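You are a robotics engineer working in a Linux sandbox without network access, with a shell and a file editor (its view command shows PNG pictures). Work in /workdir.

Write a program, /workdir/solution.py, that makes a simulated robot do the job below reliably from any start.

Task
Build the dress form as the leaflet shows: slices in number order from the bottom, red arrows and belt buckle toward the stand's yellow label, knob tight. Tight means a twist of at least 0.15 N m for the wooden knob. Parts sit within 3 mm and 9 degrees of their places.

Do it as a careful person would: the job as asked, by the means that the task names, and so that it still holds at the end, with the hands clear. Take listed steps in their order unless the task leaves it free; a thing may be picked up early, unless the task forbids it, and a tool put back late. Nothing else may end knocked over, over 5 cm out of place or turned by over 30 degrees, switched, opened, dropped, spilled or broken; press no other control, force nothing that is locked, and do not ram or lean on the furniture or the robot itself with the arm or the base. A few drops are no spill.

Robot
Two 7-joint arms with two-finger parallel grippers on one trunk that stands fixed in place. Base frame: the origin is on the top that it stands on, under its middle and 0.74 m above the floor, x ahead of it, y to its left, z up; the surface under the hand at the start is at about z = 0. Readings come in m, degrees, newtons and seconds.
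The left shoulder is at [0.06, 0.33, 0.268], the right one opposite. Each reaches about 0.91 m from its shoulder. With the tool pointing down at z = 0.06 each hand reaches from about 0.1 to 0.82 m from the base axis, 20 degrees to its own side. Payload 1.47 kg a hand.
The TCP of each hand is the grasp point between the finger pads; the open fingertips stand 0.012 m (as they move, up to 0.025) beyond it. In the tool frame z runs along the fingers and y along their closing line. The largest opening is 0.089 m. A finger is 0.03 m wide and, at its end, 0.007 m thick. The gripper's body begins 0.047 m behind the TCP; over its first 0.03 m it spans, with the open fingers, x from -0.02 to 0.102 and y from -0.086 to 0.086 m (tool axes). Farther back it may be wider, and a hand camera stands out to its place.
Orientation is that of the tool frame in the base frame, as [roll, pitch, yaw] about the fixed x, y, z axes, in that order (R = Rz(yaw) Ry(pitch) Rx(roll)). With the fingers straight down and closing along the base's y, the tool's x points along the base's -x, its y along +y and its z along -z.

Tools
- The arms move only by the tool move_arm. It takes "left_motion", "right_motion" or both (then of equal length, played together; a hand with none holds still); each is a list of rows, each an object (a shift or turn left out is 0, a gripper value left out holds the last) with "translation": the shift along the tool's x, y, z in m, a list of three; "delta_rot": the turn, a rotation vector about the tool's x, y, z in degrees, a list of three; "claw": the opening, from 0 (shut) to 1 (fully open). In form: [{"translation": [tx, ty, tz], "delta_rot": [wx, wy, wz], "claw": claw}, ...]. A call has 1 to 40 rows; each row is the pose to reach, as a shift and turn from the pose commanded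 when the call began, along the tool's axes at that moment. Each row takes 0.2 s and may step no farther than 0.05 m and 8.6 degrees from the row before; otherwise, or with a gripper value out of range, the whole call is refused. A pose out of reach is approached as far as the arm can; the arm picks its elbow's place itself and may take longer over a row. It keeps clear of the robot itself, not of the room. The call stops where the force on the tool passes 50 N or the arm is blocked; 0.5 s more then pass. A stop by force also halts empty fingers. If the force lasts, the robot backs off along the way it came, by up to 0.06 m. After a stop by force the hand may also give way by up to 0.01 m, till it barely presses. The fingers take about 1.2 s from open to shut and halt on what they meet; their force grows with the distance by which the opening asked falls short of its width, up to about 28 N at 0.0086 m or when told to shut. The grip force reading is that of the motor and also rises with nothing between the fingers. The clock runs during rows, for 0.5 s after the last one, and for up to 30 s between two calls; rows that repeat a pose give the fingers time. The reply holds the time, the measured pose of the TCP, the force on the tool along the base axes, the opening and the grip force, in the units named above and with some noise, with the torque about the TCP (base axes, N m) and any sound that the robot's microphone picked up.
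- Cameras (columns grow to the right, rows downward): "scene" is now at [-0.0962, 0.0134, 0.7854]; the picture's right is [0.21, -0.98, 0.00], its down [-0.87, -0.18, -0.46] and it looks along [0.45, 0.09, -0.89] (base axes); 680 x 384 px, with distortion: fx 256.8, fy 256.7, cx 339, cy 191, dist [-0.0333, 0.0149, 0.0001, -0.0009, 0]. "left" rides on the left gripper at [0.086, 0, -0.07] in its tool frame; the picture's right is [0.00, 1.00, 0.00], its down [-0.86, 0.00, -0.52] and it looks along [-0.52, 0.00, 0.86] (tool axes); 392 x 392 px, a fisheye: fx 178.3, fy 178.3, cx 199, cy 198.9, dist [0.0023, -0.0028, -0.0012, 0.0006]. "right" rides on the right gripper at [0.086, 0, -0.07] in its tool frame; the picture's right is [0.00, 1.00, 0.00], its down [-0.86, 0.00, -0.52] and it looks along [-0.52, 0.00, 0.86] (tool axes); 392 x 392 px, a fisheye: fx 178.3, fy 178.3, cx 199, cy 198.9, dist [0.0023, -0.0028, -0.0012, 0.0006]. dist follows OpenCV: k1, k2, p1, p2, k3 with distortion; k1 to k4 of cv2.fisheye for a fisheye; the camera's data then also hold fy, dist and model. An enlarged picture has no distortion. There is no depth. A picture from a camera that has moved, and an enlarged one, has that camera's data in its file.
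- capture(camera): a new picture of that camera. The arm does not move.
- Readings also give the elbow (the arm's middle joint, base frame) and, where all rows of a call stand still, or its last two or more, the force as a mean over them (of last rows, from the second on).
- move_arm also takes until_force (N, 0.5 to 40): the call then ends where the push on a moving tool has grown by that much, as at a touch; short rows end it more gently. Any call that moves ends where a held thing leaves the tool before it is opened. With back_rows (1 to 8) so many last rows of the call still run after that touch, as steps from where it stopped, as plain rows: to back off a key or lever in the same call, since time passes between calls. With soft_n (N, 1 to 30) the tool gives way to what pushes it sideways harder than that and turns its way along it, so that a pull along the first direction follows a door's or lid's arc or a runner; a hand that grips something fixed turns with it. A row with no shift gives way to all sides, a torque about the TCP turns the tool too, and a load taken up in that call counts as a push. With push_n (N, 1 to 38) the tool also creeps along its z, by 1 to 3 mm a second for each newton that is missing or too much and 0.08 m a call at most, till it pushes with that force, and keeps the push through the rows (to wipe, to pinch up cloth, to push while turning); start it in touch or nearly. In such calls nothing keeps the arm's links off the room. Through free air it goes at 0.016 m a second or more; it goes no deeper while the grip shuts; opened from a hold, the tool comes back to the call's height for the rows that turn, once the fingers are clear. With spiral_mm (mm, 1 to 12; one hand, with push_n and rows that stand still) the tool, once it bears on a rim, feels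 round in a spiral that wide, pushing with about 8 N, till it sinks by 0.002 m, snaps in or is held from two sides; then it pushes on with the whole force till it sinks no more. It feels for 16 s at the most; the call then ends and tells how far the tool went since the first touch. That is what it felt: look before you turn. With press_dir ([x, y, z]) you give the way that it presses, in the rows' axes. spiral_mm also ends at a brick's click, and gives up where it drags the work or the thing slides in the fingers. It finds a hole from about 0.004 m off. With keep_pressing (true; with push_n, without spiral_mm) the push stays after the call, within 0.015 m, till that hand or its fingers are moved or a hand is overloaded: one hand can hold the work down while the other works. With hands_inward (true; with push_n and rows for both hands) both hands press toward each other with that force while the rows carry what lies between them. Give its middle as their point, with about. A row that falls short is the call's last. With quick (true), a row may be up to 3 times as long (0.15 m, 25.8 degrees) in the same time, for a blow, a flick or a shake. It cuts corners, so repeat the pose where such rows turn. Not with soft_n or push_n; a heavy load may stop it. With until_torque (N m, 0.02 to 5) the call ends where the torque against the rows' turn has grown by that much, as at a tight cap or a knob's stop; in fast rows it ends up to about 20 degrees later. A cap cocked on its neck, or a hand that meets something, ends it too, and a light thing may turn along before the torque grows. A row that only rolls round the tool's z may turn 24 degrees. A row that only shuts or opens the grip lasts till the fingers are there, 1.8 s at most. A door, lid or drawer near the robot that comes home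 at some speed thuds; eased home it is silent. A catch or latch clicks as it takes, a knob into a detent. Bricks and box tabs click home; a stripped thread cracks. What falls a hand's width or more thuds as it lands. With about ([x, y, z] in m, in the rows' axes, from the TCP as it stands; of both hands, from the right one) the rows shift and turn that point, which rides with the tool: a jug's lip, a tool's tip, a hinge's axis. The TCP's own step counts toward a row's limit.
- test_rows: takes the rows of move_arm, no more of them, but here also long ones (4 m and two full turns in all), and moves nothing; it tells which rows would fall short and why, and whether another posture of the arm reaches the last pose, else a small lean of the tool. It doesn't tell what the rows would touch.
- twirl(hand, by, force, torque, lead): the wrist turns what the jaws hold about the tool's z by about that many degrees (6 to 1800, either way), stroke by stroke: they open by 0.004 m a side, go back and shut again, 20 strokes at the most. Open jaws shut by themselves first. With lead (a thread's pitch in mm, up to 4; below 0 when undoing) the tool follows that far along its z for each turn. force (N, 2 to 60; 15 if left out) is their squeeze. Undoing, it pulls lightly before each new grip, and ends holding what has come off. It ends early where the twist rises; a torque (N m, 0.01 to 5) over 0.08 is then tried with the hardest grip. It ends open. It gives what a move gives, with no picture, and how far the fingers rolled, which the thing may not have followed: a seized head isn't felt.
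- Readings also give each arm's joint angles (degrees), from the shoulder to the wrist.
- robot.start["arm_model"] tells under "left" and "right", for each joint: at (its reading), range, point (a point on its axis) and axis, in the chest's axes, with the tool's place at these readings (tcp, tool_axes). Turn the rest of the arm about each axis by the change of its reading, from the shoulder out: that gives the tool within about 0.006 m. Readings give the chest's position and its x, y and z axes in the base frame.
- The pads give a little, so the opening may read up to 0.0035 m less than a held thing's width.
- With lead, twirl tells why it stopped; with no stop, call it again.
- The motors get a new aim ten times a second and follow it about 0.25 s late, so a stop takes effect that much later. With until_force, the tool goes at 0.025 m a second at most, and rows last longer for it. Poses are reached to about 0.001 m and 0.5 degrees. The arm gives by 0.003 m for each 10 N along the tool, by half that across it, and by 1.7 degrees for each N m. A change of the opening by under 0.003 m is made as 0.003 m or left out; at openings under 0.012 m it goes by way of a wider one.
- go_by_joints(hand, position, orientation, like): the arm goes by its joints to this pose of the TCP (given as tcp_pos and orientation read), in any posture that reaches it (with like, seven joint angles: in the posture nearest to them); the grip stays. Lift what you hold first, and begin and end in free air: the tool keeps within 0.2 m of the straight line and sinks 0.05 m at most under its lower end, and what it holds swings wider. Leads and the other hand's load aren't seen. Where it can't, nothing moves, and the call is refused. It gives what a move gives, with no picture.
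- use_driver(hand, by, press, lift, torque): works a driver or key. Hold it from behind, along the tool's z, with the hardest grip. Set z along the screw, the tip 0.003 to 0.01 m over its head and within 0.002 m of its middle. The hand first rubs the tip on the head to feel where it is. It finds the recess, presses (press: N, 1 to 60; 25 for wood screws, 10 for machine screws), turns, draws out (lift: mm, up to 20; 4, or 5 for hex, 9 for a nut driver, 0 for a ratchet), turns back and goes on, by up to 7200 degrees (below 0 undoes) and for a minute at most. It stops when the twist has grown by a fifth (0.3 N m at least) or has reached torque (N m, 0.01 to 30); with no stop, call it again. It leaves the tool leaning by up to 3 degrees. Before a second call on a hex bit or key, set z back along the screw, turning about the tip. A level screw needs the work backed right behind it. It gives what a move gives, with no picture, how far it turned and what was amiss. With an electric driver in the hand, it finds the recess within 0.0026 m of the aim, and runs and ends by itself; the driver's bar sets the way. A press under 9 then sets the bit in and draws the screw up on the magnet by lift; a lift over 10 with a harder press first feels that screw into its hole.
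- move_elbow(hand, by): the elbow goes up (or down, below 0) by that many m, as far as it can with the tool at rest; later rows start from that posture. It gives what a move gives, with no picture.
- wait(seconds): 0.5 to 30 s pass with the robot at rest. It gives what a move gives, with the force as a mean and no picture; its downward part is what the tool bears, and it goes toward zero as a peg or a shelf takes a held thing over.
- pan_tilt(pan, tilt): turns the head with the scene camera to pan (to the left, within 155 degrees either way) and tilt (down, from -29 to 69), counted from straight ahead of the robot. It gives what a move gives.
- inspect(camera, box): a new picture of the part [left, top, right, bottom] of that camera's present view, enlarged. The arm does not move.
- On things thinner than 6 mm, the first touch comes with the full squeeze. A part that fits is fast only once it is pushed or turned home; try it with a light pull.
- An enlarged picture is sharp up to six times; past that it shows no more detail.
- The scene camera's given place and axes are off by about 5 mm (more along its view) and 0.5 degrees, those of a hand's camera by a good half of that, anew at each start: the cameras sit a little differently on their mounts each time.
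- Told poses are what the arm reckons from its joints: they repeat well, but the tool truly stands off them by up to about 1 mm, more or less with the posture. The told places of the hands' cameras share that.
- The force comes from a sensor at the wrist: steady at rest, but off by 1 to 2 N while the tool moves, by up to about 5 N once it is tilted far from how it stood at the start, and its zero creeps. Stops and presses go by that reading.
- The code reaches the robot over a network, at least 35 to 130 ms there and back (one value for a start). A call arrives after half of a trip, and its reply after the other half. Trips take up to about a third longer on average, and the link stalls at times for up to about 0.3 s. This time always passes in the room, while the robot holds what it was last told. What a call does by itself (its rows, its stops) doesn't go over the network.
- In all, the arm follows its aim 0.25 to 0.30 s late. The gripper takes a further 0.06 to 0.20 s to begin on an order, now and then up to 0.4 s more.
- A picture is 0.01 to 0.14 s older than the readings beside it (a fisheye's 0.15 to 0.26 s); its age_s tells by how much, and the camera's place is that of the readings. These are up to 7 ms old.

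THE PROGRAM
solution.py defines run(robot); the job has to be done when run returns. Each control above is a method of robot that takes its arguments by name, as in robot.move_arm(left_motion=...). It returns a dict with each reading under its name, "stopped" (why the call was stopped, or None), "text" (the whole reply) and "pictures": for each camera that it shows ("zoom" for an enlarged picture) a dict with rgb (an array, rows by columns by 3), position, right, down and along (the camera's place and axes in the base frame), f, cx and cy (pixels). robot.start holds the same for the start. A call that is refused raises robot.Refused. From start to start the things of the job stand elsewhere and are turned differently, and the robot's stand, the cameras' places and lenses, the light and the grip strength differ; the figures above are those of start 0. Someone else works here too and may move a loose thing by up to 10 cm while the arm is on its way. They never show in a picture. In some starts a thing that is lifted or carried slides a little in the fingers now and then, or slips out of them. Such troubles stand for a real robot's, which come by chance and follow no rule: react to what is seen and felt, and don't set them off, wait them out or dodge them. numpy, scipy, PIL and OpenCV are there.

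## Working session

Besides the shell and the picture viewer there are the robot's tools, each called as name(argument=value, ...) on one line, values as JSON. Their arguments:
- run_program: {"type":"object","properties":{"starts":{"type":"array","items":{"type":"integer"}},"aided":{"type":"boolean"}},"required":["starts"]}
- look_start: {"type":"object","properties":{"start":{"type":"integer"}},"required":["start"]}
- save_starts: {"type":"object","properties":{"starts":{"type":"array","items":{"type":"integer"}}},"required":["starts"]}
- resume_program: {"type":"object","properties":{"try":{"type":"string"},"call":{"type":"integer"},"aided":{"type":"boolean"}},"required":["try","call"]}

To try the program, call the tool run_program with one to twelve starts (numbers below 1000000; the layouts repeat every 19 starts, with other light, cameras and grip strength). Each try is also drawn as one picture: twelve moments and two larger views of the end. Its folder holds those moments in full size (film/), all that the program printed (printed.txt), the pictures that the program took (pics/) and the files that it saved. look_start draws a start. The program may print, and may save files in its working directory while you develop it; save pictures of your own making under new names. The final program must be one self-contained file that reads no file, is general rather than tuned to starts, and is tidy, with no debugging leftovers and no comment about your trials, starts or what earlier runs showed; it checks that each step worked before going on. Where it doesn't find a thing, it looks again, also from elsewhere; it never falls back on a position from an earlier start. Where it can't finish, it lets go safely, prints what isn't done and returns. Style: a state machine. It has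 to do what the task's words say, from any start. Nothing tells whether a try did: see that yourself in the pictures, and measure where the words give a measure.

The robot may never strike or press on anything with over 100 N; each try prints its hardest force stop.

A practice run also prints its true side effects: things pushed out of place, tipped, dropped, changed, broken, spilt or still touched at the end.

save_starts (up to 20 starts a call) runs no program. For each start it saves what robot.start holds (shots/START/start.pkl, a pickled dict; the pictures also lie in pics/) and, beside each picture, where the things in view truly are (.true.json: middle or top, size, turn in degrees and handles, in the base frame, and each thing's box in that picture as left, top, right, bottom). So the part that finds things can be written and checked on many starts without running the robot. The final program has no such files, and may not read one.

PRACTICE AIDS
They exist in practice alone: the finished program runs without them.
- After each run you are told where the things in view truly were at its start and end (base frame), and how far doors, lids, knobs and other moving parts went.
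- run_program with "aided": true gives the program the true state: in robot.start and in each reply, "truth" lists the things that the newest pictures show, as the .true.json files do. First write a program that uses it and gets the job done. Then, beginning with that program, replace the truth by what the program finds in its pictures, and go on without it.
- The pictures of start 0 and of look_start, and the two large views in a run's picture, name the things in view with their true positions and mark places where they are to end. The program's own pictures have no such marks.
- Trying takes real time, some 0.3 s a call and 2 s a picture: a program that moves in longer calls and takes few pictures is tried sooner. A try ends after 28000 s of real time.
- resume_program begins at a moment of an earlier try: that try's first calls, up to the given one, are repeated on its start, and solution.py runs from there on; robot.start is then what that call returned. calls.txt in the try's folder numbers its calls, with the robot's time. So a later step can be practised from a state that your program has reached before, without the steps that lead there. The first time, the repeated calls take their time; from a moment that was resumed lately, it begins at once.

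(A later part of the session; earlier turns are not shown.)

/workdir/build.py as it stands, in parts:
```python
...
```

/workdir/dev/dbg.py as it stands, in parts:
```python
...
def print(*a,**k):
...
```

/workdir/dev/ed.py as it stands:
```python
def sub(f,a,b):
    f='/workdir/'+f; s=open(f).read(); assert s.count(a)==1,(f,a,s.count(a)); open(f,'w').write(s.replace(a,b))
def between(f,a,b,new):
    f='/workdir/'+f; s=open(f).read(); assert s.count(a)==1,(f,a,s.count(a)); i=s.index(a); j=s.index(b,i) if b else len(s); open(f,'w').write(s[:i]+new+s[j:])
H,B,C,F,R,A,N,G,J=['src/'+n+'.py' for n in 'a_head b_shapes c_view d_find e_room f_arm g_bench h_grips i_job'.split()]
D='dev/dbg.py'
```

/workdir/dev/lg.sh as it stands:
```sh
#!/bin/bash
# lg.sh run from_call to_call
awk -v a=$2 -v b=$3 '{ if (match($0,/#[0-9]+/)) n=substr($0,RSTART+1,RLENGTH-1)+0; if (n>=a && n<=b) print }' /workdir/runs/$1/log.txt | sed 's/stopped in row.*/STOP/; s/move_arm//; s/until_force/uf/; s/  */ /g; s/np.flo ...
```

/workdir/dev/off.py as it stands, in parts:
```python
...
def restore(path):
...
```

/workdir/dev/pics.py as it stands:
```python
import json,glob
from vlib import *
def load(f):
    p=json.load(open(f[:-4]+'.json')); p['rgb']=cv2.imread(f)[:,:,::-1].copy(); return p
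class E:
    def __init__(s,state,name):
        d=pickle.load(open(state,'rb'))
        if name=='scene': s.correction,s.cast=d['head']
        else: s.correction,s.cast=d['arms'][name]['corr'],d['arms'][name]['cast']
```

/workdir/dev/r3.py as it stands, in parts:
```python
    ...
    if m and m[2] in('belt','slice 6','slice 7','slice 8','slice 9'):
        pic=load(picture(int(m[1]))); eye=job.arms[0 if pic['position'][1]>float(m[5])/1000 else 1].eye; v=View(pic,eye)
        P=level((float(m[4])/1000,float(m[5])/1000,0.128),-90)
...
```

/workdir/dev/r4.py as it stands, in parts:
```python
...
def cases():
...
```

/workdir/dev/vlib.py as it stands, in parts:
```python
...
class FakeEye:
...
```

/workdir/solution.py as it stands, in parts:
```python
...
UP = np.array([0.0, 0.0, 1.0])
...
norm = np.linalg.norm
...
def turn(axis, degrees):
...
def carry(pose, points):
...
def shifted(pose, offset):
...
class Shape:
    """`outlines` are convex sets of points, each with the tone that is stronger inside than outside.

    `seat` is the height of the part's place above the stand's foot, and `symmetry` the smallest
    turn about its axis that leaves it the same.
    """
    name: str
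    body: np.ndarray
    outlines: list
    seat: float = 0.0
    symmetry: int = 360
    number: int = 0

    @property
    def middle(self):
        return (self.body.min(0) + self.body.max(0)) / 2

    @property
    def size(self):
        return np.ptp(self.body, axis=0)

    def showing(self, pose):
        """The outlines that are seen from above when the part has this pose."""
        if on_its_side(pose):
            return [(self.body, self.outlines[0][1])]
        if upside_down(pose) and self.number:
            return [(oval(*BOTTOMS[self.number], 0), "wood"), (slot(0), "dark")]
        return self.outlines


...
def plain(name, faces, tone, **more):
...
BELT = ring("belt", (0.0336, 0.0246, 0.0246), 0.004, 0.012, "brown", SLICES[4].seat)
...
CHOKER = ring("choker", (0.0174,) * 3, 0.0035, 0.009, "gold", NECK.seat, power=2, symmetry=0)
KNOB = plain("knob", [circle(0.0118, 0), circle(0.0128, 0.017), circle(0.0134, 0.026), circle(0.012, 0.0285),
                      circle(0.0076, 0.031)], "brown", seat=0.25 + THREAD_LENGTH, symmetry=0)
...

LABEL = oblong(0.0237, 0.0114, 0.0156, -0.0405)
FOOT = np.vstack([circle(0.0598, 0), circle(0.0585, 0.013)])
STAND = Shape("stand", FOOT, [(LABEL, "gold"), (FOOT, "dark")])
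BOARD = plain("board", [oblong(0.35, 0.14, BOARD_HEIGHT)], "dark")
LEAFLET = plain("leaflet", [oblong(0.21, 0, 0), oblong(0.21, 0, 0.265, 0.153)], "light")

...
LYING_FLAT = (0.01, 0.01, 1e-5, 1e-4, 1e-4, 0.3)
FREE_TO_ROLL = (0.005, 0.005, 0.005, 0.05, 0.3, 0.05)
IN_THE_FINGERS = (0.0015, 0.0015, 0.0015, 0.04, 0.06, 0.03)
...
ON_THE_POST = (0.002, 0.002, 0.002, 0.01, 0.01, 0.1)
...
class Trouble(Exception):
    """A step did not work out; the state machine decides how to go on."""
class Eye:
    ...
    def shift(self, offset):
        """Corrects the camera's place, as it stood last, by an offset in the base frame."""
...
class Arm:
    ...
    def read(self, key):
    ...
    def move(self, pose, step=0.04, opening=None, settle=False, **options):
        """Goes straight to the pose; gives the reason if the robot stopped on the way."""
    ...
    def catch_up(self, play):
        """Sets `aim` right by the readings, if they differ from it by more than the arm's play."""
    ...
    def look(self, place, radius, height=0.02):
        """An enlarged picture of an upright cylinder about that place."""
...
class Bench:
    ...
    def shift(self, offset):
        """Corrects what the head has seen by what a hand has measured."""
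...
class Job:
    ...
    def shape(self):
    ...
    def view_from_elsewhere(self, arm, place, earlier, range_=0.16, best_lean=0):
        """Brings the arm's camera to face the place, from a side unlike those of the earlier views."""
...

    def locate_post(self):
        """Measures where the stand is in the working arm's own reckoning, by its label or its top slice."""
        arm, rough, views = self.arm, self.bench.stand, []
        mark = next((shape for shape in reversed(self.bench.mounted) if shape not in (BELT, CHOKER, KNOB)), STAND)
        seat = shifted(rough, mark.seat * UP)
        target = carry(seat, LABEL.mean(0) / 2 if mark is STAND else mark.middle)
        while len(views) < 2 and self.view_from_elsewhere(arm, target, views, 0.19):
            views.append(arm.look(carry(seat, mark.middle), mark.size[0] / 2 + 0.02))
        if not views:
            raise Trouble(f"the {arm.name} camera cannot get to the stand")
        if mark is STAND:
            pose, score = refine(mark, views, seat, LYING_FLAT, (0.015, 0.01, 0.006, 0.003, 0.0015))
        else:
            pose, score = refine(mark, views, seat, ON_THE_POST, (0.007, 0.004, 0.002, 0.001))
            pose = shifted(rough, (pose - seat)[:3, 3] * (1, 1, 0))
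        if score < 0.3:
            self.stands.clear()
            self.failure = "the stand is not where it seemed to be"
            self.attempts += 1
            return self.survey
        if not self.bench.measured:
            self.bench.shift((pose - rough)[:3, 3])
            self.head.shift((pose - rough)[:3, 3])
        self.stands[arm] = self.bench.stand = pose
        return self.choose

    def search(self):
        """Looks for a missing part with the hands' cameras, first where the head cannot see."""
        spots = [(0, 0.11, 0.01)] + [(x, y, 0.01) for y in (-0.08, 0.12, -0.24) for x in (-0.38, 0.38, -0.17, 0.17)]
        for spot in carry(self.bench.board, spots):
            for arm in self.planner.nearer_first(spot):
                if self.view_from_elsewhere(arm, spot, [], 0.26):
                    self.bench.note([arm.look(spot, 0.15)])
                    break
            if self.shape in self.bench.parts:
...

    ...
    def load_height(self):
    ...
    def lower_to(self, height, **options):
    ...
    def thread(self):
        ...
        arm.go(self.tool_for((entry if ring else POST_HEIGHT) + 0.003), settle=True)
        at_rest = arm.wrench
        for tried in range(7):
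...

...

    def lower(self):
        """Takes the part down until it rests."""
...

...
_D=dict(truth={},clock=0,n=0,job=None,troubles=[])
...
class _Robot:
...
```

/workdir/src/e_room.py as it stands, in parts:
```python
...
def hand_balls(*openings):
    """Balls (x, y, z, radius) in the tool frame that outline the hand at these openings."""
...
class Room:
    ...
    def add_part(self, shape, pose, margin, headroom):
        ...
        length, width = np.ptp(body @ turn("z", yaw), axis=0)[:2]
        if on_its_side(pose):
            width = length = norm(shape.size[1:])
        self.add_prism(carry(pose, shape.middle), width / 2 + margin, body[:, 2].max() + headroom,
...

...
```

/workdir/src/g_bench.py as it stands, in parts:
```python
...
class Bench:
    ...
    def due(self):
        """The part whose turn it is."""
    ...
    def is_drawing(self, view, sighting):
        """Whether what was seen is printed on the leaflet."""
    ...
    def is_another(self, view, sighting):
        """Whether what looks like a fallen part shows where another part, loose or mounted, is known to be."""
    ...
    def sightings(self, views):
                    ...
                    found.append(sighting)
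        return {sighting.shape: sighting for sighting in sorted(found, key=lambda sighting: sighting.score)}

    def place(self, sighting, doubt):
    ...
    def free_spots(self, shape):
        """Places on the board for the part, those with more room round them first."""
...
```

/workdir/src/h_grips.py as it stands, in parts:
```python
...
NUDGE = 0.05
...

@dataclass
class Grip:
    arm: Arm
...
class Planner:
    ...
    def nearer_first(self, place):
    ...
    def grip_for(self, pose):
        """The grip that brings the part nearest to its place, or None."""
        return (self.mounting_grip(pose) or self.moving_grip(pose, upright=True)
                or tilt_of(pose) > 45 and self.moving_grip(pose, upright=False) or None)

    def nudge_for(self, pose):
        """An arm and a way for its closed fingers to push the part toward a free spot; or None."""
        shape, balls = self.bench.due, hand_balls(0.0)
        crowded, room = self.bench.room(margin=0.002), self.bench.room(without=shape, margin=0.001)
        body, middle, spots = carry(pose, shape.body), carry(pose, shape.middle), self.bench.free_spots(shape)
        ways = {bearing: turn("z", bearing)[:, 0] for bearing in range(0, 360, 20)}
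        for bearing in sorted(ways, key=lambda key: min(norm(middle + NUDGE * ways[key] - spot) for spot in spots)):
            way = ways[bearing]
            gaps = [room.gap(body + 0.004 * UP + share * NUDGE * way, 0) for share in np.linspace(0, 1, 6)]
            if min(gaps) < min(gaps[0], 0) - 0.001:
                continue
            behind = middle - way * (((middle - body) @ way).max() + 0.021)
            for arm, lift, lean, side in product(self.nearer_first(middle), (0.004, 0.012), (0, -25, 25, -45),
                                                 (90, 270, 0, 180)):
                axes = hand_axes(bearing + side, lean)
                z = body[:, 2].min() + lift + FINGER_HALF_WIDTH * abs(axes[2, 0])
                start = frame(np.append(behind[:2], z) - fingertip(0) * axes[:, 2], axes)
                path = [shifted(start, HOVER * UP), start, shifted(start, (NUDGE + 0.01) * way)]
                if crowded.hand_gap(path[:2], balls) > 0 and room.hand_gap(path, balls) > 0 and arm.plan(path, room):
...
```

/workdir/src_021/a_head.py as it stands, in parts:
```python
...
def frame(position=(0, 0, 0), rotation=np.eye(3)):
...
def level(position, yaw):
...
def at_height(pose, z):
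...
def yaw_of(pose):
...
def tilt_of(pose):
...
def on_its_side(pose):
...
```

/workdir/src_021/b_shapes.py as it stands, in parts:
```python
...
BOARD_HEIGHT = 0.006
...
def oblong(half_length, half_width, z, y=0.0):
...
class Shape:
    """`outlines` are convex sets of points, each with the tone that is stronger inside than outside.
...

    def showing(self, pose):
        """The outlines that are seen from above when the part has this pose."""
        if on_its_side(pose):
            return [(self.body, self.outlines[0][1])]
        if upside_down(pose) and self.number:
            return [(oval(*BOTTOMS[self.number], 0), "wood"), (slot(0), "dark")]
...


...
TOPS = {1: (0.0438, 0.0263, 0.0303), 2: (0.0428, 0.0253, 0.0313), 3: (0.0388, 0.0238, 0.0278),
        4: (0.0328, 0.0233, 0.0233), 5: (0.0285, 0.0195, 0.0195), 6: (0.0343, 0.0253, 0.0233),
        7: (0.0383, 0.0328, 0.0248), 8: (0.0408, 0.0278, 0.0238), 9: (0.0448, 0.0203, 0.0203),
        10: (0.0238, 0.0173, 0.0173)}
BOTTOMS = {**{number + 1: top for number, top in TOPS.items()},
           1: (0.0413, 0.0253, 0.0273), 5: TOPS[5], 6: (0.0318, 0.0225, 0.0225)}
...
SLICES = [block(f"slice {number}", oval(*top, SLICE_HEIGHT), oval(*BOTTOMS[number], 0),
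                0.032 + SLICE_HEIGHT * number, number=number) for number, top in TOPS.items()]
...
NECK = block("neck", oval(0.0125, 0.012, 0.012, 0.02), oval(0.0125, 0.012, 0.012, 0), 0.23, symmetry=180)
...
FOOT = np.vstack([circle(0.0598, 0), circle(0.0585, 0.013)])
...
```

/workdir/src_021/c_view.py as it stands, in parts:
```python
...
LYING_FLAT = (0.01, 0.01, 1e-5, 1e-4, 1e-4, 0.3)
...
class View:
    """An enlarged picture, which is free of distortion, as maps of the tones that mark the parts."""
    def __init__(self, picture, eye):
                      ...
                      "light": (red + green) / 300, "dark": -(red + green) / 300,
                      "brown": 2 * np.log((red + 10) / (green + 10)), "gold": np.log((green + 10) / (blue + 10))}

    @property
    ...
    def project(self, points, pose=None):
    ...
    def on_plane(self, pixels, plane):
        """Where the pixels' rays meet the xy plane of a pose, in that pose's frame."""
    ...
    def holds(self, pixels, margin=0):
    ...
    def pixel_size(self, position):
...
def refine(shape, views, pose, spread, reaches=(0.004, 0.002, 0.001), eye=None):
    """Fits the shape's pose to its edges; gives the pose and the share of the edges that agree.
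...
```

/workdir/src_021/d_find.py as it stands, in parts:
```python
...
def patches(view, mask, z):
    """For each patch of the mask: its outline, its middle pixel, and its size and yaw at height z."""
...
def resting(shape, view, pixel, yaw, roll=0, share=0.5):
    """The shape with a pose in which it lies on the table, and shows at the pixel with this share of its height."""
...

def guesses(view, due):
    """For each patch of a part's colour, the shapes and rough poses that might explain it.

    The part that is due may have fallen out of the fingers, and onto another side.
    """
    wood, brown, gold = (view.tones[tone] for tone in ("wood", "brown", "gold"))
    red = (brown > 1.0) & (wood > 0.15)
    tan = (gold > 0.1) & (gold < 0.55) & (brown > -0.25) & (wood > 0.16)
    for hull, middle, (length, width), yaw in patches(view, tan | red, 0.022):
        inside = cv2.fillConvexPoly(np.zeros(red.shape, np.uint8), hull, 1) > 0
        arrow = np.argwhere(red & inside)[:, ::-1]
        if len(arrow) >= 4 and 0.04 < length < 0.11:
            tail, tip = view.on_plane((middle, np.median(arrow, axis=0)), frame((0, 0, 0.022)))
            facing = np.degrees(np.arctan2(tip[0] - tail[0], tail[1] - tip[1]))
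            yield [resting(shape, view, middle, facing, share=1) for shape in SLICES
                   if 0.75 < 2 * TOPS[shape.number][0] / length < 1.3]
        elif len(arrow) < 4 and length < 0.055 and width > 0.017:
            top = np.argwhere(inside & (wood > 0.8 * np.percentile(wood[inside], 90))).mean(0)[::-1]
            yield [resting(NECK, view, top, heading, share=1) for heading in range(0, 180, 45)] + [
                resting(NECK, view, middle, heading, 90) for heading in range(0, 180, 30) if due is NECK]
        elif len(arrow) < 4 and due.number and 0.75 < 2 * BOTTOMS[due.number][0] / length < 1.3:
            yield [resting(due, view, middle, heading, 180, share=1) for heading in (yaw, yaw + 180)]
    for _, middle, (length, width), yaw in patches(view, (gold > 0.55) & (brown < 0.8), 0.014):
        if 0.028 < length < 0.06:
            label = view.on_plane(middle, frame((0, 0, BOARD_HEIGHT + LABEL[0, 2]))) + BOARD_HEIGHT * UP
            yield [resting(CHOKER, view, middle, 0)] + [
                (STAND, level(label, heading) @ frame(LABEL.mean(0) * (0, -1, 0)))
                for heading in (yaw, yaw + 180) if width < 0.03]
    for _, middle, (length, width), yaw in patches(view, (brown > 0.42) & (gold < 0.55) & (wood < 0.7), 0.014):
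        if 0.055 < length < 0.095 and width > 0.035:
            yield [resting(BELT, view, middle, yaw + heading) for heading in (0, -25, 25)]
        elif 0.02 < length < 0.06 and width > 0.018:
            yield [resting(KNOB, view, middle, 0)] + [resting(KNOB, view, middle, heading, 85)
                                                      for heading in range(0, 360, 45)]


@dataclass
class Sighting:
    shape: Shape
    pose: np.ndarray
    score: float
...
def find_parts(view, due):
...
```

View /workdir/view/a.png

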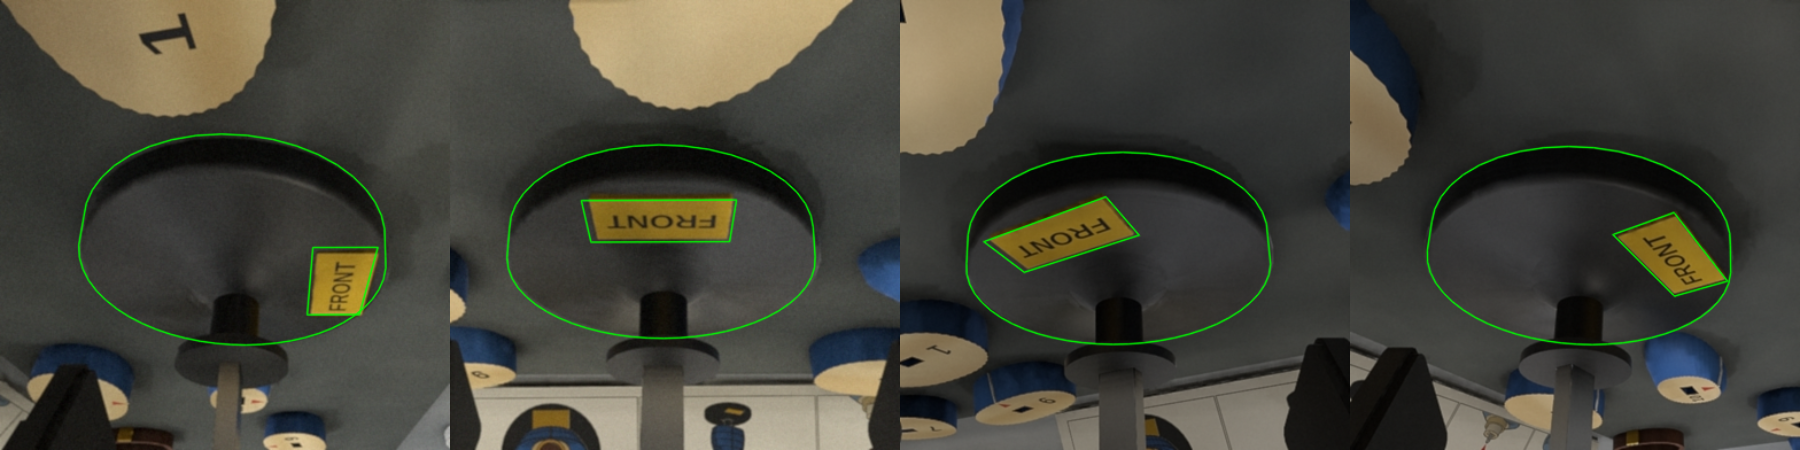

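```bash
cd /workdir/dev; cat > r5.py <<'E'
from r4 import *
C=list(cases())
def ev(outl,tag,spread=(0.01,0.01,0.002,1e-4,1e-4,0.3)):
    S=Shape('label',FOOT,outl); E=[]
    for name,true,ps,views in C:
        X,c=refine(S,views,true@level((0.002,-0.002,0),1.5),spread,(0.006,0.003,0.0015,0.001))
        E.append(np.r_[1000*(X-true)[:3,3],yaw_of(X)+90,100*c])
    print(tag,np.mean(E,0),np.std(E,0).round(2).tolist(),np.abs(E).max(0)[:4],flush=True)
for tone in('wood','light'):
  for a,b in((0.0237,0.0114),(0.0234,0.011),(0.023,0.0107)):
    ev([(oblong(a,b,0.0156,-0.0405),tone)],(tone,a,b))
for a,b,z in((0.0234,0.011,0.014),(0.023,0.0107,0.014),(0.023,0.0107,0.0125)):
    ev([(np.vstack([oblong(a,b,0.0156,-0.0405),oblong(a,b,z,-0.0405)]),'gold')],('box',a,b,z))
E
python r5.py
```

```text
('wood', 0.0237, 0.0114) [-0.5 -0.7 -0.6 -0.1 60.7] [0.72, 0.83, 0.46, 0.38, 9.44] [2.  2.2 1.4 1.2]
('wood', 0.0234, 0.011) [-0.6 -0.2 -0.5 -0.1 69. ] [0.78, 0.85, 0.57, 0.36, 6.84] [2.3 2.3 1.6 1.2]
('wood', 0.023, 0.0107) [-0.8  0.1 -0.5 -0.2 65.6] [0.69, 0.81, 0.57, 0.4, 11.84] [2.1 2.  1.6 1.2]
('light', 0.0237, 0.0114) [-0.1 -1.1 -0.1  0.1 55.4] [0.75, 0.48, 0.44, 0.41, 6.93] [1.7 2.  0.9 1. ]
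('light', 0.0234, 0.011) [-0.4 -0.5  0.   0.  78.6] [0.73, 0.85, 0.47, 0.24, 2.82] [1.9 2.2 1.1 0.5]
('light', 0.023, 0.0107) [-0.3 -0.1  0.1 -0.  76.4] [0.84, 0.8, 0.41, 0.25, 5.31] [2.  1.9 1.  0.8]
('box', 0.0234, 0.011, 0.014) [-0.6 -0.5  0.4 -0.  69.8] [0.71, 0.99, 0.46, 0.37, 8.45] [1.7 2.5 1.3 0.9]
('box', 0.023, 0.0107, 0.014) [-0.7 -0.   0.3 -0.1 59.5] [0.77, 1.05, 0.43, 0.34, 7.52] [2.  2.1 1.2 1.1]
('box', 0.023, 0.0107, 0.0125) [-0.4 -0.9  1.1  0.  59.9] [0.77, 0.58, 0.49, 0.49, 8.18] [1.7 2.2 1.9 1.2]
```

```bash
cd /workdir/dev; cat > r6.py <<'E'
from r4 import *
C=list(cases())
L=oblong(0.0233,0.0109,0.0156,-0.0405)
def ev(f,tag):
    E=[]
    for name,true,ps,views in C:
        X,c=f(views,true@level((0.006,-0.007,0),3))
        E.append(np.r_[1000*(X-true)[:3,3],yaw_of(X)+90,100*c])
    print(tag,np.mean(E,0),np.std(E,0).round(2).tolist(),np.abs(E).max(0)[:4],np.min(E,0)[4],flush=True)
R=(0.015,0.01,0.006,0.003,0.0015)
A=Shape('s',FOOT,[(L,'light'),(FOOT,'dark')]); B=Shape('s',FOOT,[(L,'light')]); G=Shape('s',FOOT,[(L,'gold'),(FOOT,'dark')])
ev(lambda v,p: refine(A,v,p,LYING_FLAT,R),'light+foot')
ev(lambda v,p: refine(A,v,p,LYING_FLAT,R+(0.001,)),'light+foot 1')
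ev(lambda v,p: refine(B,v,p,LYING_FLAT,R+(0.001,)),'light only')
ev(lambda v,p: refine(B,v,refine(G,v,p,LYING_FLAT,R)[0],(0.002,0.002,0.002,1e-4,1e-4,0.1),(0.0015,0.001)),'two step')
def three(v,p):
    p,q=refine(B,v,refine(G,v,p,LYING_FLAT,R)[0],(0.002,0.002,0.002,1e-4,1e-4,0.1),(0.0015,0.001))
    return refine(A,v,at_height(p,0.006),(0.01,0.01,1e-5,1e-4,1e-4,1e-4),(0.0015,))[0],q
ev(three,'three')
E
python r6.py
```

```text
light+foot [ 0.   0.3  0.   0.6 55.6] [0.82, 0.52, 0.0, 0.78, 6.85] [2.1 1.4 0.  1.7] 40.5
light+foot 1 [ 0.   0.3  0.   0.7 54.9] [0.82, 0.54, 0.0, 0.84, 7.15] [2.2 1.4 0.  1.7] 36.5
light only [-0.2 -0.2  0.  -0.1 70.3] [0.99, 1.03, 0.0, 0.32, 11.8] [2.1 2.  0.  0.8] 46.42857142857143
two step [-0.3  1.  -0.  -0.2 77.2] [0.78, 0.78, 0.49, 0.35, 4.12] [1.9 2.  1.1 1.4] 67.85714285714286
three [-0.2  0.7  0.  -0.2 77.2] [0.75, 0.51, 0.0, 0.35, 4.12] [1.9 1.6 0.  1.4] 67.85714285714286
```

```bash
cd /workdir; python - <<'E'
import sys; sys.path.insert(0,'dev')
from ed import *
sub(B,'LABEL = oblong(0.0237, 0.0114, 0.0156, -0.0405)','LABEL = oblong(0.0235, 0.0111, 0.0156, -0.0405)')
sub(B,'''STAND = Shape("stand", FOOT, [(LABEL, "gold"), (FOOT, "dark")])
''','''STAND = Shape("stand", FOOT, [(LABEL, "gold"), (FOOT, "dark")])
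LABEL_FACE = plain("label", [LABEL], "light")
''')
between(J,'    def locate_post(self):','    def search(self):','''    def measure_stand(self, mark):
        """The stand's pose by two looks at the mark, which is the stand itself or a part on it; or None."""
        arm, rough, views = self.arm, self.bench.stand, []
        seat = shifted(rough, mark.seat * UP)
        target, lean = (LABEL.mean(0) / 2, 0) if mark is STAND else (mark.middle, 25)
        while len(views) < 2 and self.view_from_elsewhere(arm, carry(seat, target), views + self.vain_views, 0.19, lean):
            views.append(arm.look(carry(seat, mark.middle), mark.size[0] / 2 + 0.02))
        if not views:
            return None
        if mark is STAND:
            pose, score = refine(mark, views, seat, LYING_FLAT, (0.015, 0.01, 0.006, 0.003, 0.0015))
            label, label_score = refine(LABEL_FACE, views, pose, LYING_LEVEL, (0.003, 0.0015, 0.001))
            pose = level(pose[:3, 3], yaw_of(label if label_score > 0.6 else pose))
        else:
            pose, score = refine(mark, views, seat, ON_THE_POST, (0.007, 0.004, 0.002, 0.001))
            pose = shifted(rough, (pose - seat)[:3, 3] * (1, 1, 0))
        if score > 0.3 + 0.1 * (mark is not STAND):
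            return pose
        self.vain_views += views
        return None

    def locate_post(self):
        """Measures where the stand is in the working arm's own reckoning, by its top part or else by its label."""
        blocks = [shape for shape in self.bench.mounted if shape not in (BELT, CHOKER, KNOB)]
        poses = map(self.measure_stand, blocks[-1:] + [STAND])
        pose = next((pose for pose in poses if pose is not None), None)
        if pose is None:
            self.stands.clear()
            self.failure = "the stand is not where it seemed to be"
            self.attempts += 1
            return self.survey
        if not self.bench.measured:
            self.head.shift((pose - self.bench.stand)[:3, 3])
            self.bench.shift((pose - self.bench.stand)[:3, 3])
        self.stands[self.arm] = self.bench.stand = pose
        return self.choose

''')
sub(C,'''FREE_TO_ROLL =''','''LYING_LEVEL = (0.01, 0.01, 0.002, 1e-4, 1e-4, 0.3)
FREE_TO_ROLL =''')
between(J,'        at_rest = arm.wrench','    def lower(self):','''        at_rest = arm.force
        for tried in range(10):
            self.lower_to(entry - 0.005, step=0.001 if ring else 0.002, until_force=4)
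            if self.load_height() > entry - 0.004:
                self.lower_to(self.load_height() - (0.002 if ring else 0.006), step=0.001, soft_n=1.5)
            if self.load_height() < entry - 0.004:
                return self.lower
            force = arm.force - at_rest
            if force[2] > 2.5:
                arm.move(shifted(arm.aim, (0.005 if ring else 0.008) * UP + self.way_in(force, tried)))
                arm.catch_up(0)
        self.stands.pop(arm)
        raise Trouble(f"{shape.name} does not go on")

    def way_in(self, force, tried):
        """The step sideways for a part that has caught: as it is pushed, or to the next spot of a small spiral."""
        if norm(force[:2]) > 2:
            return 0.001 * force * (1, 1, 0) / norm(force[:2])
        spot = self.seat[:3, 3] + 0.0007 * np.sqrt(tried) * turn("z", 137.5 * tried)[:, 0]
        return (spot - carry(self.arm.pose, self.grip.held[:3, 3])) * (1, 1, 0)

''')
sub(A,'''    @property
    def wrench(self):
        """The force on the tool and the torque about the TCP."""
        return np.array([self.read("contact_force"), self.read("torque")])
''','''    @property
    def force(self):
        return self.read("contact_force")
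''')
E
cat > dev/x_belt.py <<'E'


_ga=_Robot.__getattr__
def _x_ga(s,name):
    f=_ga(s,name)
    def call(**k):
        r=f(**k); j=_D['job']
        if j and BELT in j.bench.mounted:
            if len(j.bench.mounted)>9: raise SystemExit
            t=r.get('truth')
            if name=='move_arm' and j.arm and norm((j.arm.pose-j.bench.stand)[:2,3])<0.09: t=s._r.capture(camera='scene').get('truth')
            t={a['name']:a for a in t or []}
            if 'miniature belt' in t:
                b=t['miniature belt']; w=t.get('waist slice',{}); v=(b['yaw'],w.get('yaw'),b['centre'])
                if v!=_D.get('belt'): print('   BELT',_D['n'],name,v,b.get('tilt'))
                _D['belt']=v
        return r
    return call
_Robot.__getattr__=_x_ga
E
Q=1 python build.py dev; cat dev/x_belt.py >> solution.py; python -c "compile(open('solution.py').read(),'s','exec')"
```

```text
1823 lines
```

run_program(starts=[27,35,31], aided=true)

```text
start 27: the program ran to its end; ended at 546 s after 365 calls; force stops 0; side effects: none; picture: runs/023_start27/film.png
truly, at the start (base frame, m): dress form stand middle [0.336, -0.08, 0.138], turned -90.0 degrees; hem slice middle [0.348, -0.205, 0.015], turned -81.0 degrees; thigh slice middle [0.443, 0.045, 0.015], turned -104.0 degrees; hip slice middle [0.349, -0.31, 0.015], turned -85.0 degrees; high hip slice middle [0.217, -0.089, 0.015], turned 141.0 degrees; waist slice middle [0.207, -0.207, 0.015], turned -114.0 degrees; rib slice middle [0.25, 0.045, 0.015], turned -81.0 degrees; low bust slice middle [0.433, -0.339, 0.015], turned -108.0 degrees; high bust slice middle [0.342, 0.15, 0.015], turned -85.0 degrees; chest slice middle [0.439, -0.205, 0.015], turned -72.0 degrees; shoulder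 slice middle [0.346, 0.045, 0.015], turned -97.0 degrees; miniature belt middle [0.44, 0.15, 0.012], turned -98.0 degrees; neck block middle [0.361, 0.25, 0.016], turned -124.0 degrees; miniature choker middle [0.083, -0.217, 0.005], turned -142.0 degrees; wooden knob middle [0.266, -0.405, 0.022], turned 35.0 degrees; dress form board middle [0.346, -0.08, 0.003], turned -90.0 degrees
truly, at the end (base frame, m): dress form stand middle [0.336, -0.08, 0.138], turned -90.0 degrees; hem slice middle [0.338, -0.08, 0.065], turned -90.0 degrees; thigh slice middle [0.339, -0.08, 0.083], turned -90.0 degrees; hip slice middle [0.339, -0.08, 0.101], turned -90.0 degrees; high hip slice middle [0.338, -0.08, 0.119], turned -90.0 degrees; waist slice middle [0.336, -0.08, 0.137], turned -90.0 degrees; rib slice middle [0.336, -0.08, 0.154], turned -90.0 degrees; low bust slice middle [0.332, -0.08, 0.172], turned -90.0 degrees; high bust slice middle [0.332, -0.08, 0.19], turned -90.0 degrees; chest slice middle [0.334, -0.08, 0.208], turned -89.0 degrees; shoulder slice middle [0.346, 0.045, 0.015], turned -97.0 degrees; miniature belt middle [0.335, -0.08, 0.134], turned -90.0 degrees; neck block middle [0.361, 0.25, 0.016], turned -124.0 degrees; miniature choker middle [0.083, -0.217, 0.005], turned -142.0 degrees; wooden knob middle [0.266, -0.405, 0.022], turned 35.0 degrees; dress form board middle [0.346, -0.08, 0.003], turned -90.0 degrees
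[546s #318] calls 318 clock 545.5

start 35: the program ran to its end; ended at 866 s after 514 calls; force stops 0; side effects: none; picture: runs/023_start35/film.png
truly, at the start (base frame, m): dress form stand middle [0.336, -0.03, 0.138], turned -90.0 degrees; hem slice middle [0.348, -0.155, 0.015], turned -81.0 degrees; thigh slice middle [0.443, 0.094, 0.015], turned -104.0 degrees; hip slice middle [0.349, -0.26, 0.015], turned -85.0 degrees; high hip slice middle [0.216, 0.201, 0.015], turned -173.0 degrees; waist slice middle [0.201, -0.196, 0.014], turned 148.0 degrees; rib slice middle [0.25, 0.095, 0.015], turned -81.0 degrees; low bust slice middle [0.437, -0.259, 0.015], turned -104.0 degrees; high bust slice middle [0.342, 0.2, 0.015], turned -85.0 degrees; chest slice middle [0.439, -0.156, 0.015], turned -72.0 degrees; shoulder slice middle [0.346, 0.095, 0.015], turned -97.0 degrees; miniature belt middle [0.464, 0.291, 0.012], turned 95.0 degrees; neck block middle [0.307, 0.275, 0.016], turned -75.0 degrees; miniature choker middle [0.402, -0.428, 0.005], turned -32.0 degrees; wooden knob middle [0.29, -0.421, 0.016], turned 51.0 degrees; dress form leaflet middle [0.602, -0.04, 0.133], turned -92.0 degrees
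truly, at the end (base frame, m): dress form stand middle [0.336, -0.03, 0.138], turned -90.0 degrees; hem slice middle [0.338, -0.03, 0.065], turned -90.0 degrees; thigh slice middle [0.338, -0.03, 0.083], turned -90.0 degrees; hip slice middle [0.339, -0.031, 0.101], turned -90.0 degrees; high hip slice middle [0.338, -0.031, 0.119], turned -90.0 degrees; waist slice middle [0.228, -0.141, 0.026], turned -109.0 degrees; rib slice middle [0.25, 0.095, 0.015], turned -81.0 degrees; low bust slice middle [0.437, -0.259, 0.015], turned -104.0 degrees; high bust slice middle [0.342, 0.2, 0.015], turned -85.0 degrees; chest slice middle [0.439, -0.156, 0.015], turned -72.0 degrees; shoulder slice middle [0.346, 0.095, 0.015], turned -97.0 degrees; miniature belt middle [0.464, 0.291, 0.012], turned 95.0 degrees; neck block middle [0.307, 0.275, 0.016], turned -75.0 degrees; miniature choker middle [0.402, -0.428, 0.005], turned -32.0 degrees; wooden knob middle [0.29, -0.421, 0.016], turned 51.0 degrees; yellow wide plug middle [0.21, -0.655, 0.006], turned -90.0 degrees
[311s #174] TROUBLE the right arm was held up (stopped (right hand): the held thing left the tool; the commanded pose is now the measured one)
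[455s #258] TROUBLE slice 5 is not on the stand
[592s #341] TROUBLE slice 5 is not on the stand
[725s #424] TROUBLE slice 5 is not on the stand
[862s #507] TROUBLE slice 5 is not on the stand
[866s #509] Not done: slice 5, belt, slice 6, slice 7, slice 8, slice 9, slice 10, neck, choker, knob, tightening the knob; slice 5 is not on the stand.
[866s #509] calls 509 clock 865.8

start 31: the program ran to its end; ended at 560 s after 399 calls; force stops 0; side effects: none; picture: runs/023_start31/film.png
truly, at the start (base frame, m): dress form stand middle [0.286, -0.03, 0.138], turned -90.0 degrees; hem slice middle [0.298, -0.155, 0.015], turned -81.0 degrees; thigh slice middle [0.393, 0.095, 0.015], turned -104.0 degrees; hip slice middle [0.299, -0.26, 0.015], turned -85.0 degrees; high hip slice middle [0.192, 0.126, 0.015], turned 162.0 degrees; waist slice middle [0.148, -0.144, 0.014], turned -31.0 degrees; rib slice middle [0.146, 0.012, 0.013], turned -44.0 degrees; low bust slice middle [0.387, -0.259, 0.015], turned -104.0 degrees; high bust slice middle [0.292, 0.2, 0.015], turned -85.0 degrees; chest slice middle [0.389, -0.155, 0.015], turned -72.0 degrees; shoulder slice middle [0.296, 0.095, 0.015], turned -97.0 degrees; miniature belt middle [0.295, 0.325, 0.011], turned 145.0 degrees; neck block middle [0.418, 0.287, 0.016], turned -25.0 degrees; miniature choker middle [0.364, -0.348, 0.011], turned 34.0 degrees; wooden knob middle [0.212, -0.366, 0.022], turned 49.0 degrees; dress form leaflet middle [0.554, 0.023, 0.133], turned -92.0 degrees
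truly, at the end (base frame, m): dress form stand middle [0.286, -0.03, 0.138], turned -90.0 degrees; hem slice middle [0.288, -0.031, 0.065], turned -90.0 degrees; thigh slice middle [0.289, -0.03, 0.083], turned -90.0 degrees; hip slice middle [0.289, -0.03, 0.101], turned -91.0 degrees; high hip slice middle [0.288, -0.03, 0.119], turned -89.0 degrees; waist slice middle [0.286, -0.031, 0.137], turned -90.0 degrees; rib slice middle [0.285, -0.031, 0.154], turned -90.0 degrees; low bust slice middle [0.282, -0.031, 0.172], turned -90.0 degrees; high bust slice middle [0.282, -0.03, 0.19], turned -89.0 degrees; chest slice middle [0.284, -0.03, 0.208], turned -89.0 degrees; shoulder slice middle [0.296, 0.095, 0.015], turned -97.0 degrees; miniature belt middle [0.285, -0.031, 0.134], turned -89.0 degrees; neck block middle [0.418, 0.287, 0.016], turned -25.0 degrees; miniature choker middle [0.364, -0.348, 0.011], turned 34.0 degrees; wooden knob middle [0.212, -0.366, 0.022], turned 49.0 degrees; dress form board middle [0.296, -0.03, 0.003], turned -90.0 degrees
[508s #301] TROUBLE the right hand was stopped (stopped in row 1 (right hand): the held thing left the tool; the commanded pose is now the measured one)
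[560s #344] calls 344 clock 559.5
```

```bash
cd /workdir; grep BELT runs/023_start27/log.txt runs/023_start31/log.txt | cut -c1-120 | head -20; dev/lg.sh 023_start35 160 260 150 | grep -v "^ slice\|^ [kcn][nhe]" | head -40; cd dev; python - <<'E'
import sys
sys.argv=['','023_start35']
from fp import *
fs=sorted(glob.glob(d+'/pics/*_zoom.png'),key=lambda f:int(os.path.basename(f).split('_')[0]))
out=[]
for f in fs:
    n=int(os.path.basename(f).split('_')[0])
    if 205<n<310:
        p=load(f); v=View(p,FakeEye(35,'left')); c=v.project(np.array([0.228,-0.141,0.026]))
        if v.holds(c,10):
            r=max(10,int(0.06/v.pixel_size(np.array([0.228,-0.141,0.026])))); out.append(cv2.resize(cv2.getRectSubPix(p['rgb'],(2*r,2*r),tuple(map(float,c))),(300,300))); print(n,r)
cv2.imwrite('/workdir/view/a.png',np.hstack(out[:5])[:,:,::-1])
E
```

```text
runs/023_start27/log.txt:   BELT 215 move_arm (-90.0, -90.0, [0.335, -0.08, 0.134]) 0
runs/023_start31/log.txt:   BELT 212 move_arm (-89.0, -90.0, [0.285, -0.03, 0.134]) 0
runs/023_start31/log.txt:   BELT 229 move_arm (-89.0, -90.0, [0.285, -0.031, 0.134]) 0
[286s #160] check slice 4 a0
 #161 find_on_post slice 4 q0.82 [336.1 -30.3 110.1] y-89.9 t0.0 moved [0.4 0.8 0.1] [-0. -0. 0.3] ERR [0.1 0.7 0.1] y0 t0
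[286s #161] plan slice 5 a0
 grip right lean 24 head -32
[291s #163] hover slice 5 a0
 #166 observe True q0.88 [ 204.3 -196. 6.7] y147.7 t11.3 ERR [2.5 0.1 1.6] y-0 t11
 final [ 204.3 -195.9 6.7] y147.9 t11.4 q0.89 ERR [2.5 0.1 1.5] y-0 t11
[296s #166] pick slice 5 a0
 #168 right {'uf': 8} F[0.3, -0.1, 0.4] T[0.04, 0.02, 0.01] w0.0549 
 #169 right {'uf': 6} F[0.3, 0.0, 0.5] T[0.02, 0.01, 0.01] w0.0549 
 width 0.0387 expected 0.039
[306s #172] carry_to_post slice 5 a0
 #174 go_by_joints right {} F[0.3, 0.3, -0.7] T[0.02, 0.06, 0.01] w0.0 load [ 235.2 -190.8 384.6] y166.3 t9.0 stopped (right hand): the held thing lef
 at [0.2412, -0.1947, 0.415] [-174.8, 30.1, -10.8] [87.5, -48.5, -41.1, 115.4, 0.6, 110.8, 71.4]
 heard: thud
 TROUBLE the right arm was held up (stopped (right hand): the held thing left the tool; the commanded pose is now the measured one) 
 at [ 241.2 -194.7 415. ] y150.0 t149.5 [ 87.5 -48.5 -41.1 115.4 0.6 110.8 71.4]
[311s #174] recover slice 5 a1
[316s #178] survey slice 5 a1
 belt q0.73 [468.3 294.3 7.6] y-82.5 t0.0 ERR [4.3 3.3 1.6] y-178 t0
 stand [335.9 -30.2 6. ] y-90.1 t0.0 missing ['slice 5']
[320s #190] search slice 5 a1
[434s #245] check slice 5 a4
 #246 find_on_post slice 5 q0.00 [337. -28.9 128. ] y-90.3 t0.0 moved [0. 0. 0.] [ 0. 0. -0.] ERR [109. 112.1 111. ] y19 t90
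 #247 find_on_post slice 5 q0.00 [337. -28.9 254. ] y-90.3 t0.0 moved [0. 0. 0.] [ 0. 0. -0.] ERR [109. 112.1 237. ] y19 t90
 #251 find_on_post slice 5 q0.09 [336.7 -28.6 127.7] y-89.0 t0.0 moved [-0.3 -0.3 -0.3] [ 0. -0. 1.3] ERR [108.7 112.4 110.7] y20 t90
 #252 find_on_post slice 5 q0.04 [337. -28.6 253.3] y-90.3 t0.0 moved [-0.3 0. -0.7] [-0. -0. 0.] ERR [109. 112.4 236.3] y19 t90
 #254 find_on_post slice 5 q0.05 [336.9 -29.3 128.1] y-88.6 t0.0 moved [ 0.4 -0.1 0.1] [ 0. -0. 1.7] ERR [108.9 111.7 111.1] y20 t90
 #255 find_on_post slice 5 q0.03 [337.3 -28.7 254.8] y-90.6 t0.0 moved [-0.2 0.3 0.8] [-0. -0. -0.3] ERR [109.3 112.3 237.8] y18 t90
 TROUBLE slice 5 is not on the stand 
 at [353.4 -57.9 243.8] y124.7 t175.0 [ 36.3 -14.4 3.6 129.6 6.5 64.4 96.9]
[455s #258] recover slice 5 a5
216 22
218 82
219 81
221 97
222 96
247 57
286 99
287 33
288 33
307 22
309 82
```

View /workdir/view/a.png

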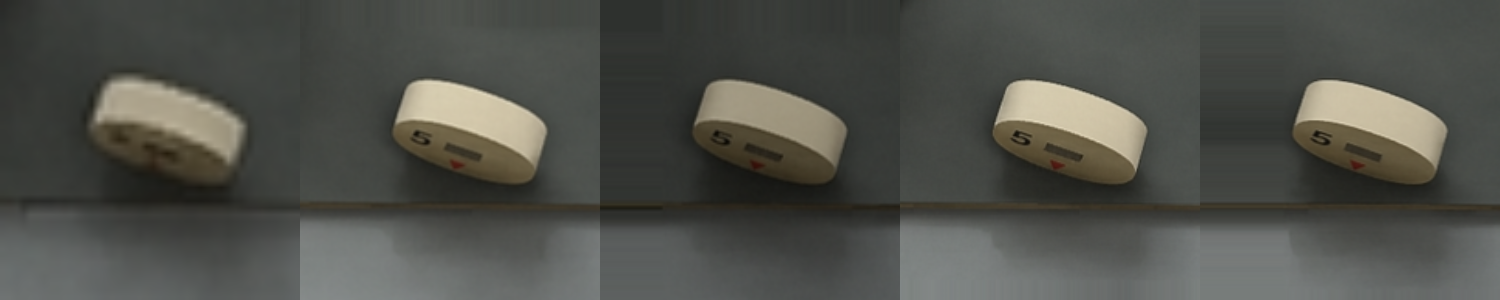

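```bash
cd /workdir; python - <<'E'
import sys; sys.path.insert(0,'dev')
from ed import *
sub(B,'''    def showing(self, pose):
        """The outlines that are seen from above when the part has this pose."""
        if on_its_side(pose):
            return [(self.body, self.outlines[0][1])]
''','''    def on_edge(self, pose):
        """Whether this is a flat part that stands on its rim."""
        return on_its_side(pose) and self.size[2] < self.size[0] / 2

    def showing(self, pose):
        """The outlines that are seen from above when the part has this pose."""
        if on_its_side(pose):
            return [(self.body, "colour" if self.number else self.outlines[0][1])]
''')
sub(C,'''"gold": np.log((green + 10) / (blue + 10))}
''','''"gold": np.log((green + 10) / (blue + 10)),
                      "colour": 2 * abs(np.log((red + 10) / (blue + 10))).clip(0, 0.25)}
''')
between(F,'def guesses(view, due):','@dataclass\nclass Sighting','''def guesses(view, due):
    """For each patch of a part's colour, the shapes and rough poses that might explain it.

    The part that is due may have fallen out of the fingers, and onto another side.
    """
    wood, brown, gold = (view.tones[tone] for tone in ("wood", "brown", "gold"))
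    red = (brown > 1.0) & (wood > 0.15)
    tan = (gold > 0.1) & (gold < 0.55) & (brown > -0.25) & (wood > 0.16)
    golden = (gold > 0.55) & (brown < 0.8)
    dark_brown = (brown > 0.42) & (gold < 0.55) & (wood < 0.7)
    for hull, middle, (length, width), yaw in patches(view, tan | red, 0.022):
        inside = cv2.fillConvexPoly(np.zeros(red.shape, np.uint8), hull, 1) > 0
        arrow = np.argwhere(red & inside)[:, ::-1]
        if len(arrow) >= 4 and 0.04 < length < 0.11:
            tail, tip = view.on_plane((middle, np.median(arrow, axis=0)), frame((0, 0, 0.022)))
            facing = np.degrees(np.arctan2(tip[0] - tail[0], tail[1] - tip[1]))
            yield [resting(shape, view, middle, facing, share=1) for shape in SLICES
                   if 0.75 < 2 * TOPS[shape.number][0] / length < 1.3]
        elif len(arrow) < 4 and length < 0.055 and width > 0.017:
            top = np.argwhere(inside & (wood > 0.8 * np.percentile(wood[inside], 90))).mean(0)[::-1]
            yield [resting(NECK, view, top, heading, share=1) for heading in range(0, 180, 45)] + [
                resting(NECK, view, middle, heading, 90) for heading in range(0, 180, 30) if due is NECK]
        elif len(arrow) < 4 and due.number and 0.75 < 2 * BOTTOMS[due.number][0] / length < 1.3:
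            yield [resting(due, view, middle, heading, 180, share=1) for heading in (yaw, yaw + 180)]
    for _, middle, (length, width), yaw in patches(view, golden, 0.014):
        if 0.028 < length < 0.06:
            label = view.on_plane(middle, frame((0, 0, BOARD_HEIGHT + LABEL[0, 2]))) + BOARD_HEIGHT * UP
            yield [resting(CHOKER, view, middle, 0)] + [
                (STAND, level(label, heading) @ frame(LABEL.mean(0) * (0, -1, 0)))
                for heading in (yaw, yaw + 180) if width < 0.03]
    for _, middle, (length, width), yaw in patches(view, dark_brown, 0.014):
        if 0.055 < length < 0.095 and width > 0.035:
            yield [resting(BELT, view, middle, yaw + heading) for heading in (0, -25, 25)]
        elif 0.02 < length < 0.06 and width > 0.018:
            yield [resting(KNOB, view, middle, 0)] + [resting(KNOB, view, middle, heading, 85)
                                                      for heading in range(0, 360, 45)]
    if due not in (NECK, KNOB):
        rim = dark_brown if due is BELT else golden if due is CHOKER else view.tones["colour"] > 0.3
        for _, middle, (length, _), _ in patches(view, rim, due.size[1] / 2):
            if 0.8 < length / due.size[0] < 1.6:
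                yield [resting(due, view, middle, heading, 90) for heading in range(0, 180, 30)]


''')
sub(N,'''        return {sighting.shape: sighting for sighting in sorted(found, key=lambda sighting: sighting.score)}
''','''        found.sort(key=lambda sighting: (not sighting.fallen, sighting.score))
        return {sighting.shape: sighting for sighting in found}
''')
sub(R,'''        if on_its_side(pose):
            width''','''        if on_its_side(pose) and not shape.on_edge(pose):
            width''')
sub(G,'''        """The grip that brings the part nearest to its place, or None."""
''','''        """The grip that brings the part nearest to its place, or None."""
        if self.bench.due.on_edge(pose):
            return None
''')
between(G,'    def nudge_for(self, pose):','            gaps = [room.gap','''    def nudge_for(self, pose):
        """An arm and a way for its closed fingers to push the part toward a free spot; or None.

        A part that stands on its rim is pushed high up and across, so that it lies down.
        """
        shape, balls = self.bench.due, hand_balls(0.0)
        crowded, room = self.bench.room(margin=0.002), self.bench.room(without=shape, margin=0.001)
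        body, middle, spots = carry(pose, shape.body), carry(pose, shape.middle), self.bench.free_spots(shape)
        lifts = (0.024,) if shape.on_edge(pose) else (0.004, 0.012)

        def drawback(bearing):
            way = turn("z", bearing)[:, 0]
            across = abs(way @ pose[:3, 2]) if shape.on_edge(pose) else 0
            return min(norm(middle + NUDGE * way - spot) for spot in spots) - across

        for bearing in sorted(range(0, 360, 20), key=drawback):
            way = turn("z", bearing)[:, 0]
''')
sub(G,'''            for arm, lift, lean, side in product(self.nearer_first(middle), (0.004, 0.012), (0, -25, 25, -45),
                                                 (90, 270, 0, 180)):''','''            for arm, lift, lean, side in product(self.nearer_first(middle), lifts, (0, -25, 25, -45), (90, 270, 0, 180)):''')
E
cd dev; cat > r7.py <<'E'
import sys,time
sys.argv=['','023_start35']
from fp import *
job=restore(d+'/state_190.pkl'); b=job.bench
fs=sorted(glob.glob(d+'/pics/*_zoom.png'),key=lambda f:int(os.path.basename(f).split('_')[0])); ims=[]
for f in fs:
    n=int(os.path.basename(f).split('_')[0])
    if 205<n<300:
        p=load(f); eye=job.head if p['position'][2]>0.7 else job.arms[int(p['position'][1]<-0.03)].eye; v=View(p,eye); t=time.time()
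        S=[s for s in find_parts(v,b.due) if s.fallen]
        print(n,round(time.time()-t,1),[(s.shape.name,round(s.score,2),(1000*s.place).round().tolist(),round(tilt_of(s.pose)),round(yaw_of(s.pose@frame(rotation=turn('x',-90)))),bool(b.is_another(v,s)),bool(b.is_drawing(v,s))) for s in S])
        if n==218: ims=[p['rgb'],np.repeat((v.tones['colour']*500).astype(np.uint8)[...,None],3,2)]; s=S[0]; b.parts[s.shape]=s; w=job.planner.nudge_for(s.pose); print(w and (w[0].name,[P[:3,3].round(3) for P in w[1]]))
cv2.imwrite('/workdir/view/a.png',np.hstack(ims)[:,:,::-1])
E
python r7.py
```

```text
216 1.1 [('slice 5', np.float64(0.75), [294.0, -29.0, 23.0], 90, 91, False, False)]
217 0.1 []
218 0.1 [('slice 5', np.float64(0.55), [226.0, -143.0, 26.0], 96, 69, False, False)]
('right', [array([ 0.196, -0.132,  0.15 ]), array([ 0.196, -0.132,  0.055]), array([ 0.252, -0.153,  0.055])])
219 0.1 [('slice 5', np.float64(0.56), [226.0, -143.0, 26.0], 96, 70, False, False)]
220 0.2 []
221 0.5 [('slice 5', np.float64(0.54), [226.0, -143.0, 26.0], 95, 70, False, False)]
222 0.3 [('slice 5', np.float64(0.55), [227.0, -141.0, 26.0], 95, 69, False, False)]
223 0.3 []
224 0.5 []
225 0.4 []
228 0.3 [('slice 5', np.float64(0.53), [647.0, 66.0, 12.0], 153, -113, False, True)]
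233 0.1 []
238 0.1 []
243 0.4 []
247 0.1 [('slice 5', np.float64(0.54), [231.0, -144.0, 28.0], 87, 69, False, False)]
252 0.1 []
256 0.2 []
261 0.3 []
265 0.3 []
269 0.0 []
275 0.1 []
280 0.0 []
286 0.0 [('slice 5', np.float64(0.75), [229.0, -140.0, 32.0], 93, 70, False, False)]
287 0.1 []
288 0.1 []
292 0.0 []
293 0.5 []
295 0.1 []
296 0.5 [('slice 5', np.float64(0.62), [797.0, 126.0, 14.0], 169, -101, False, True)]
```

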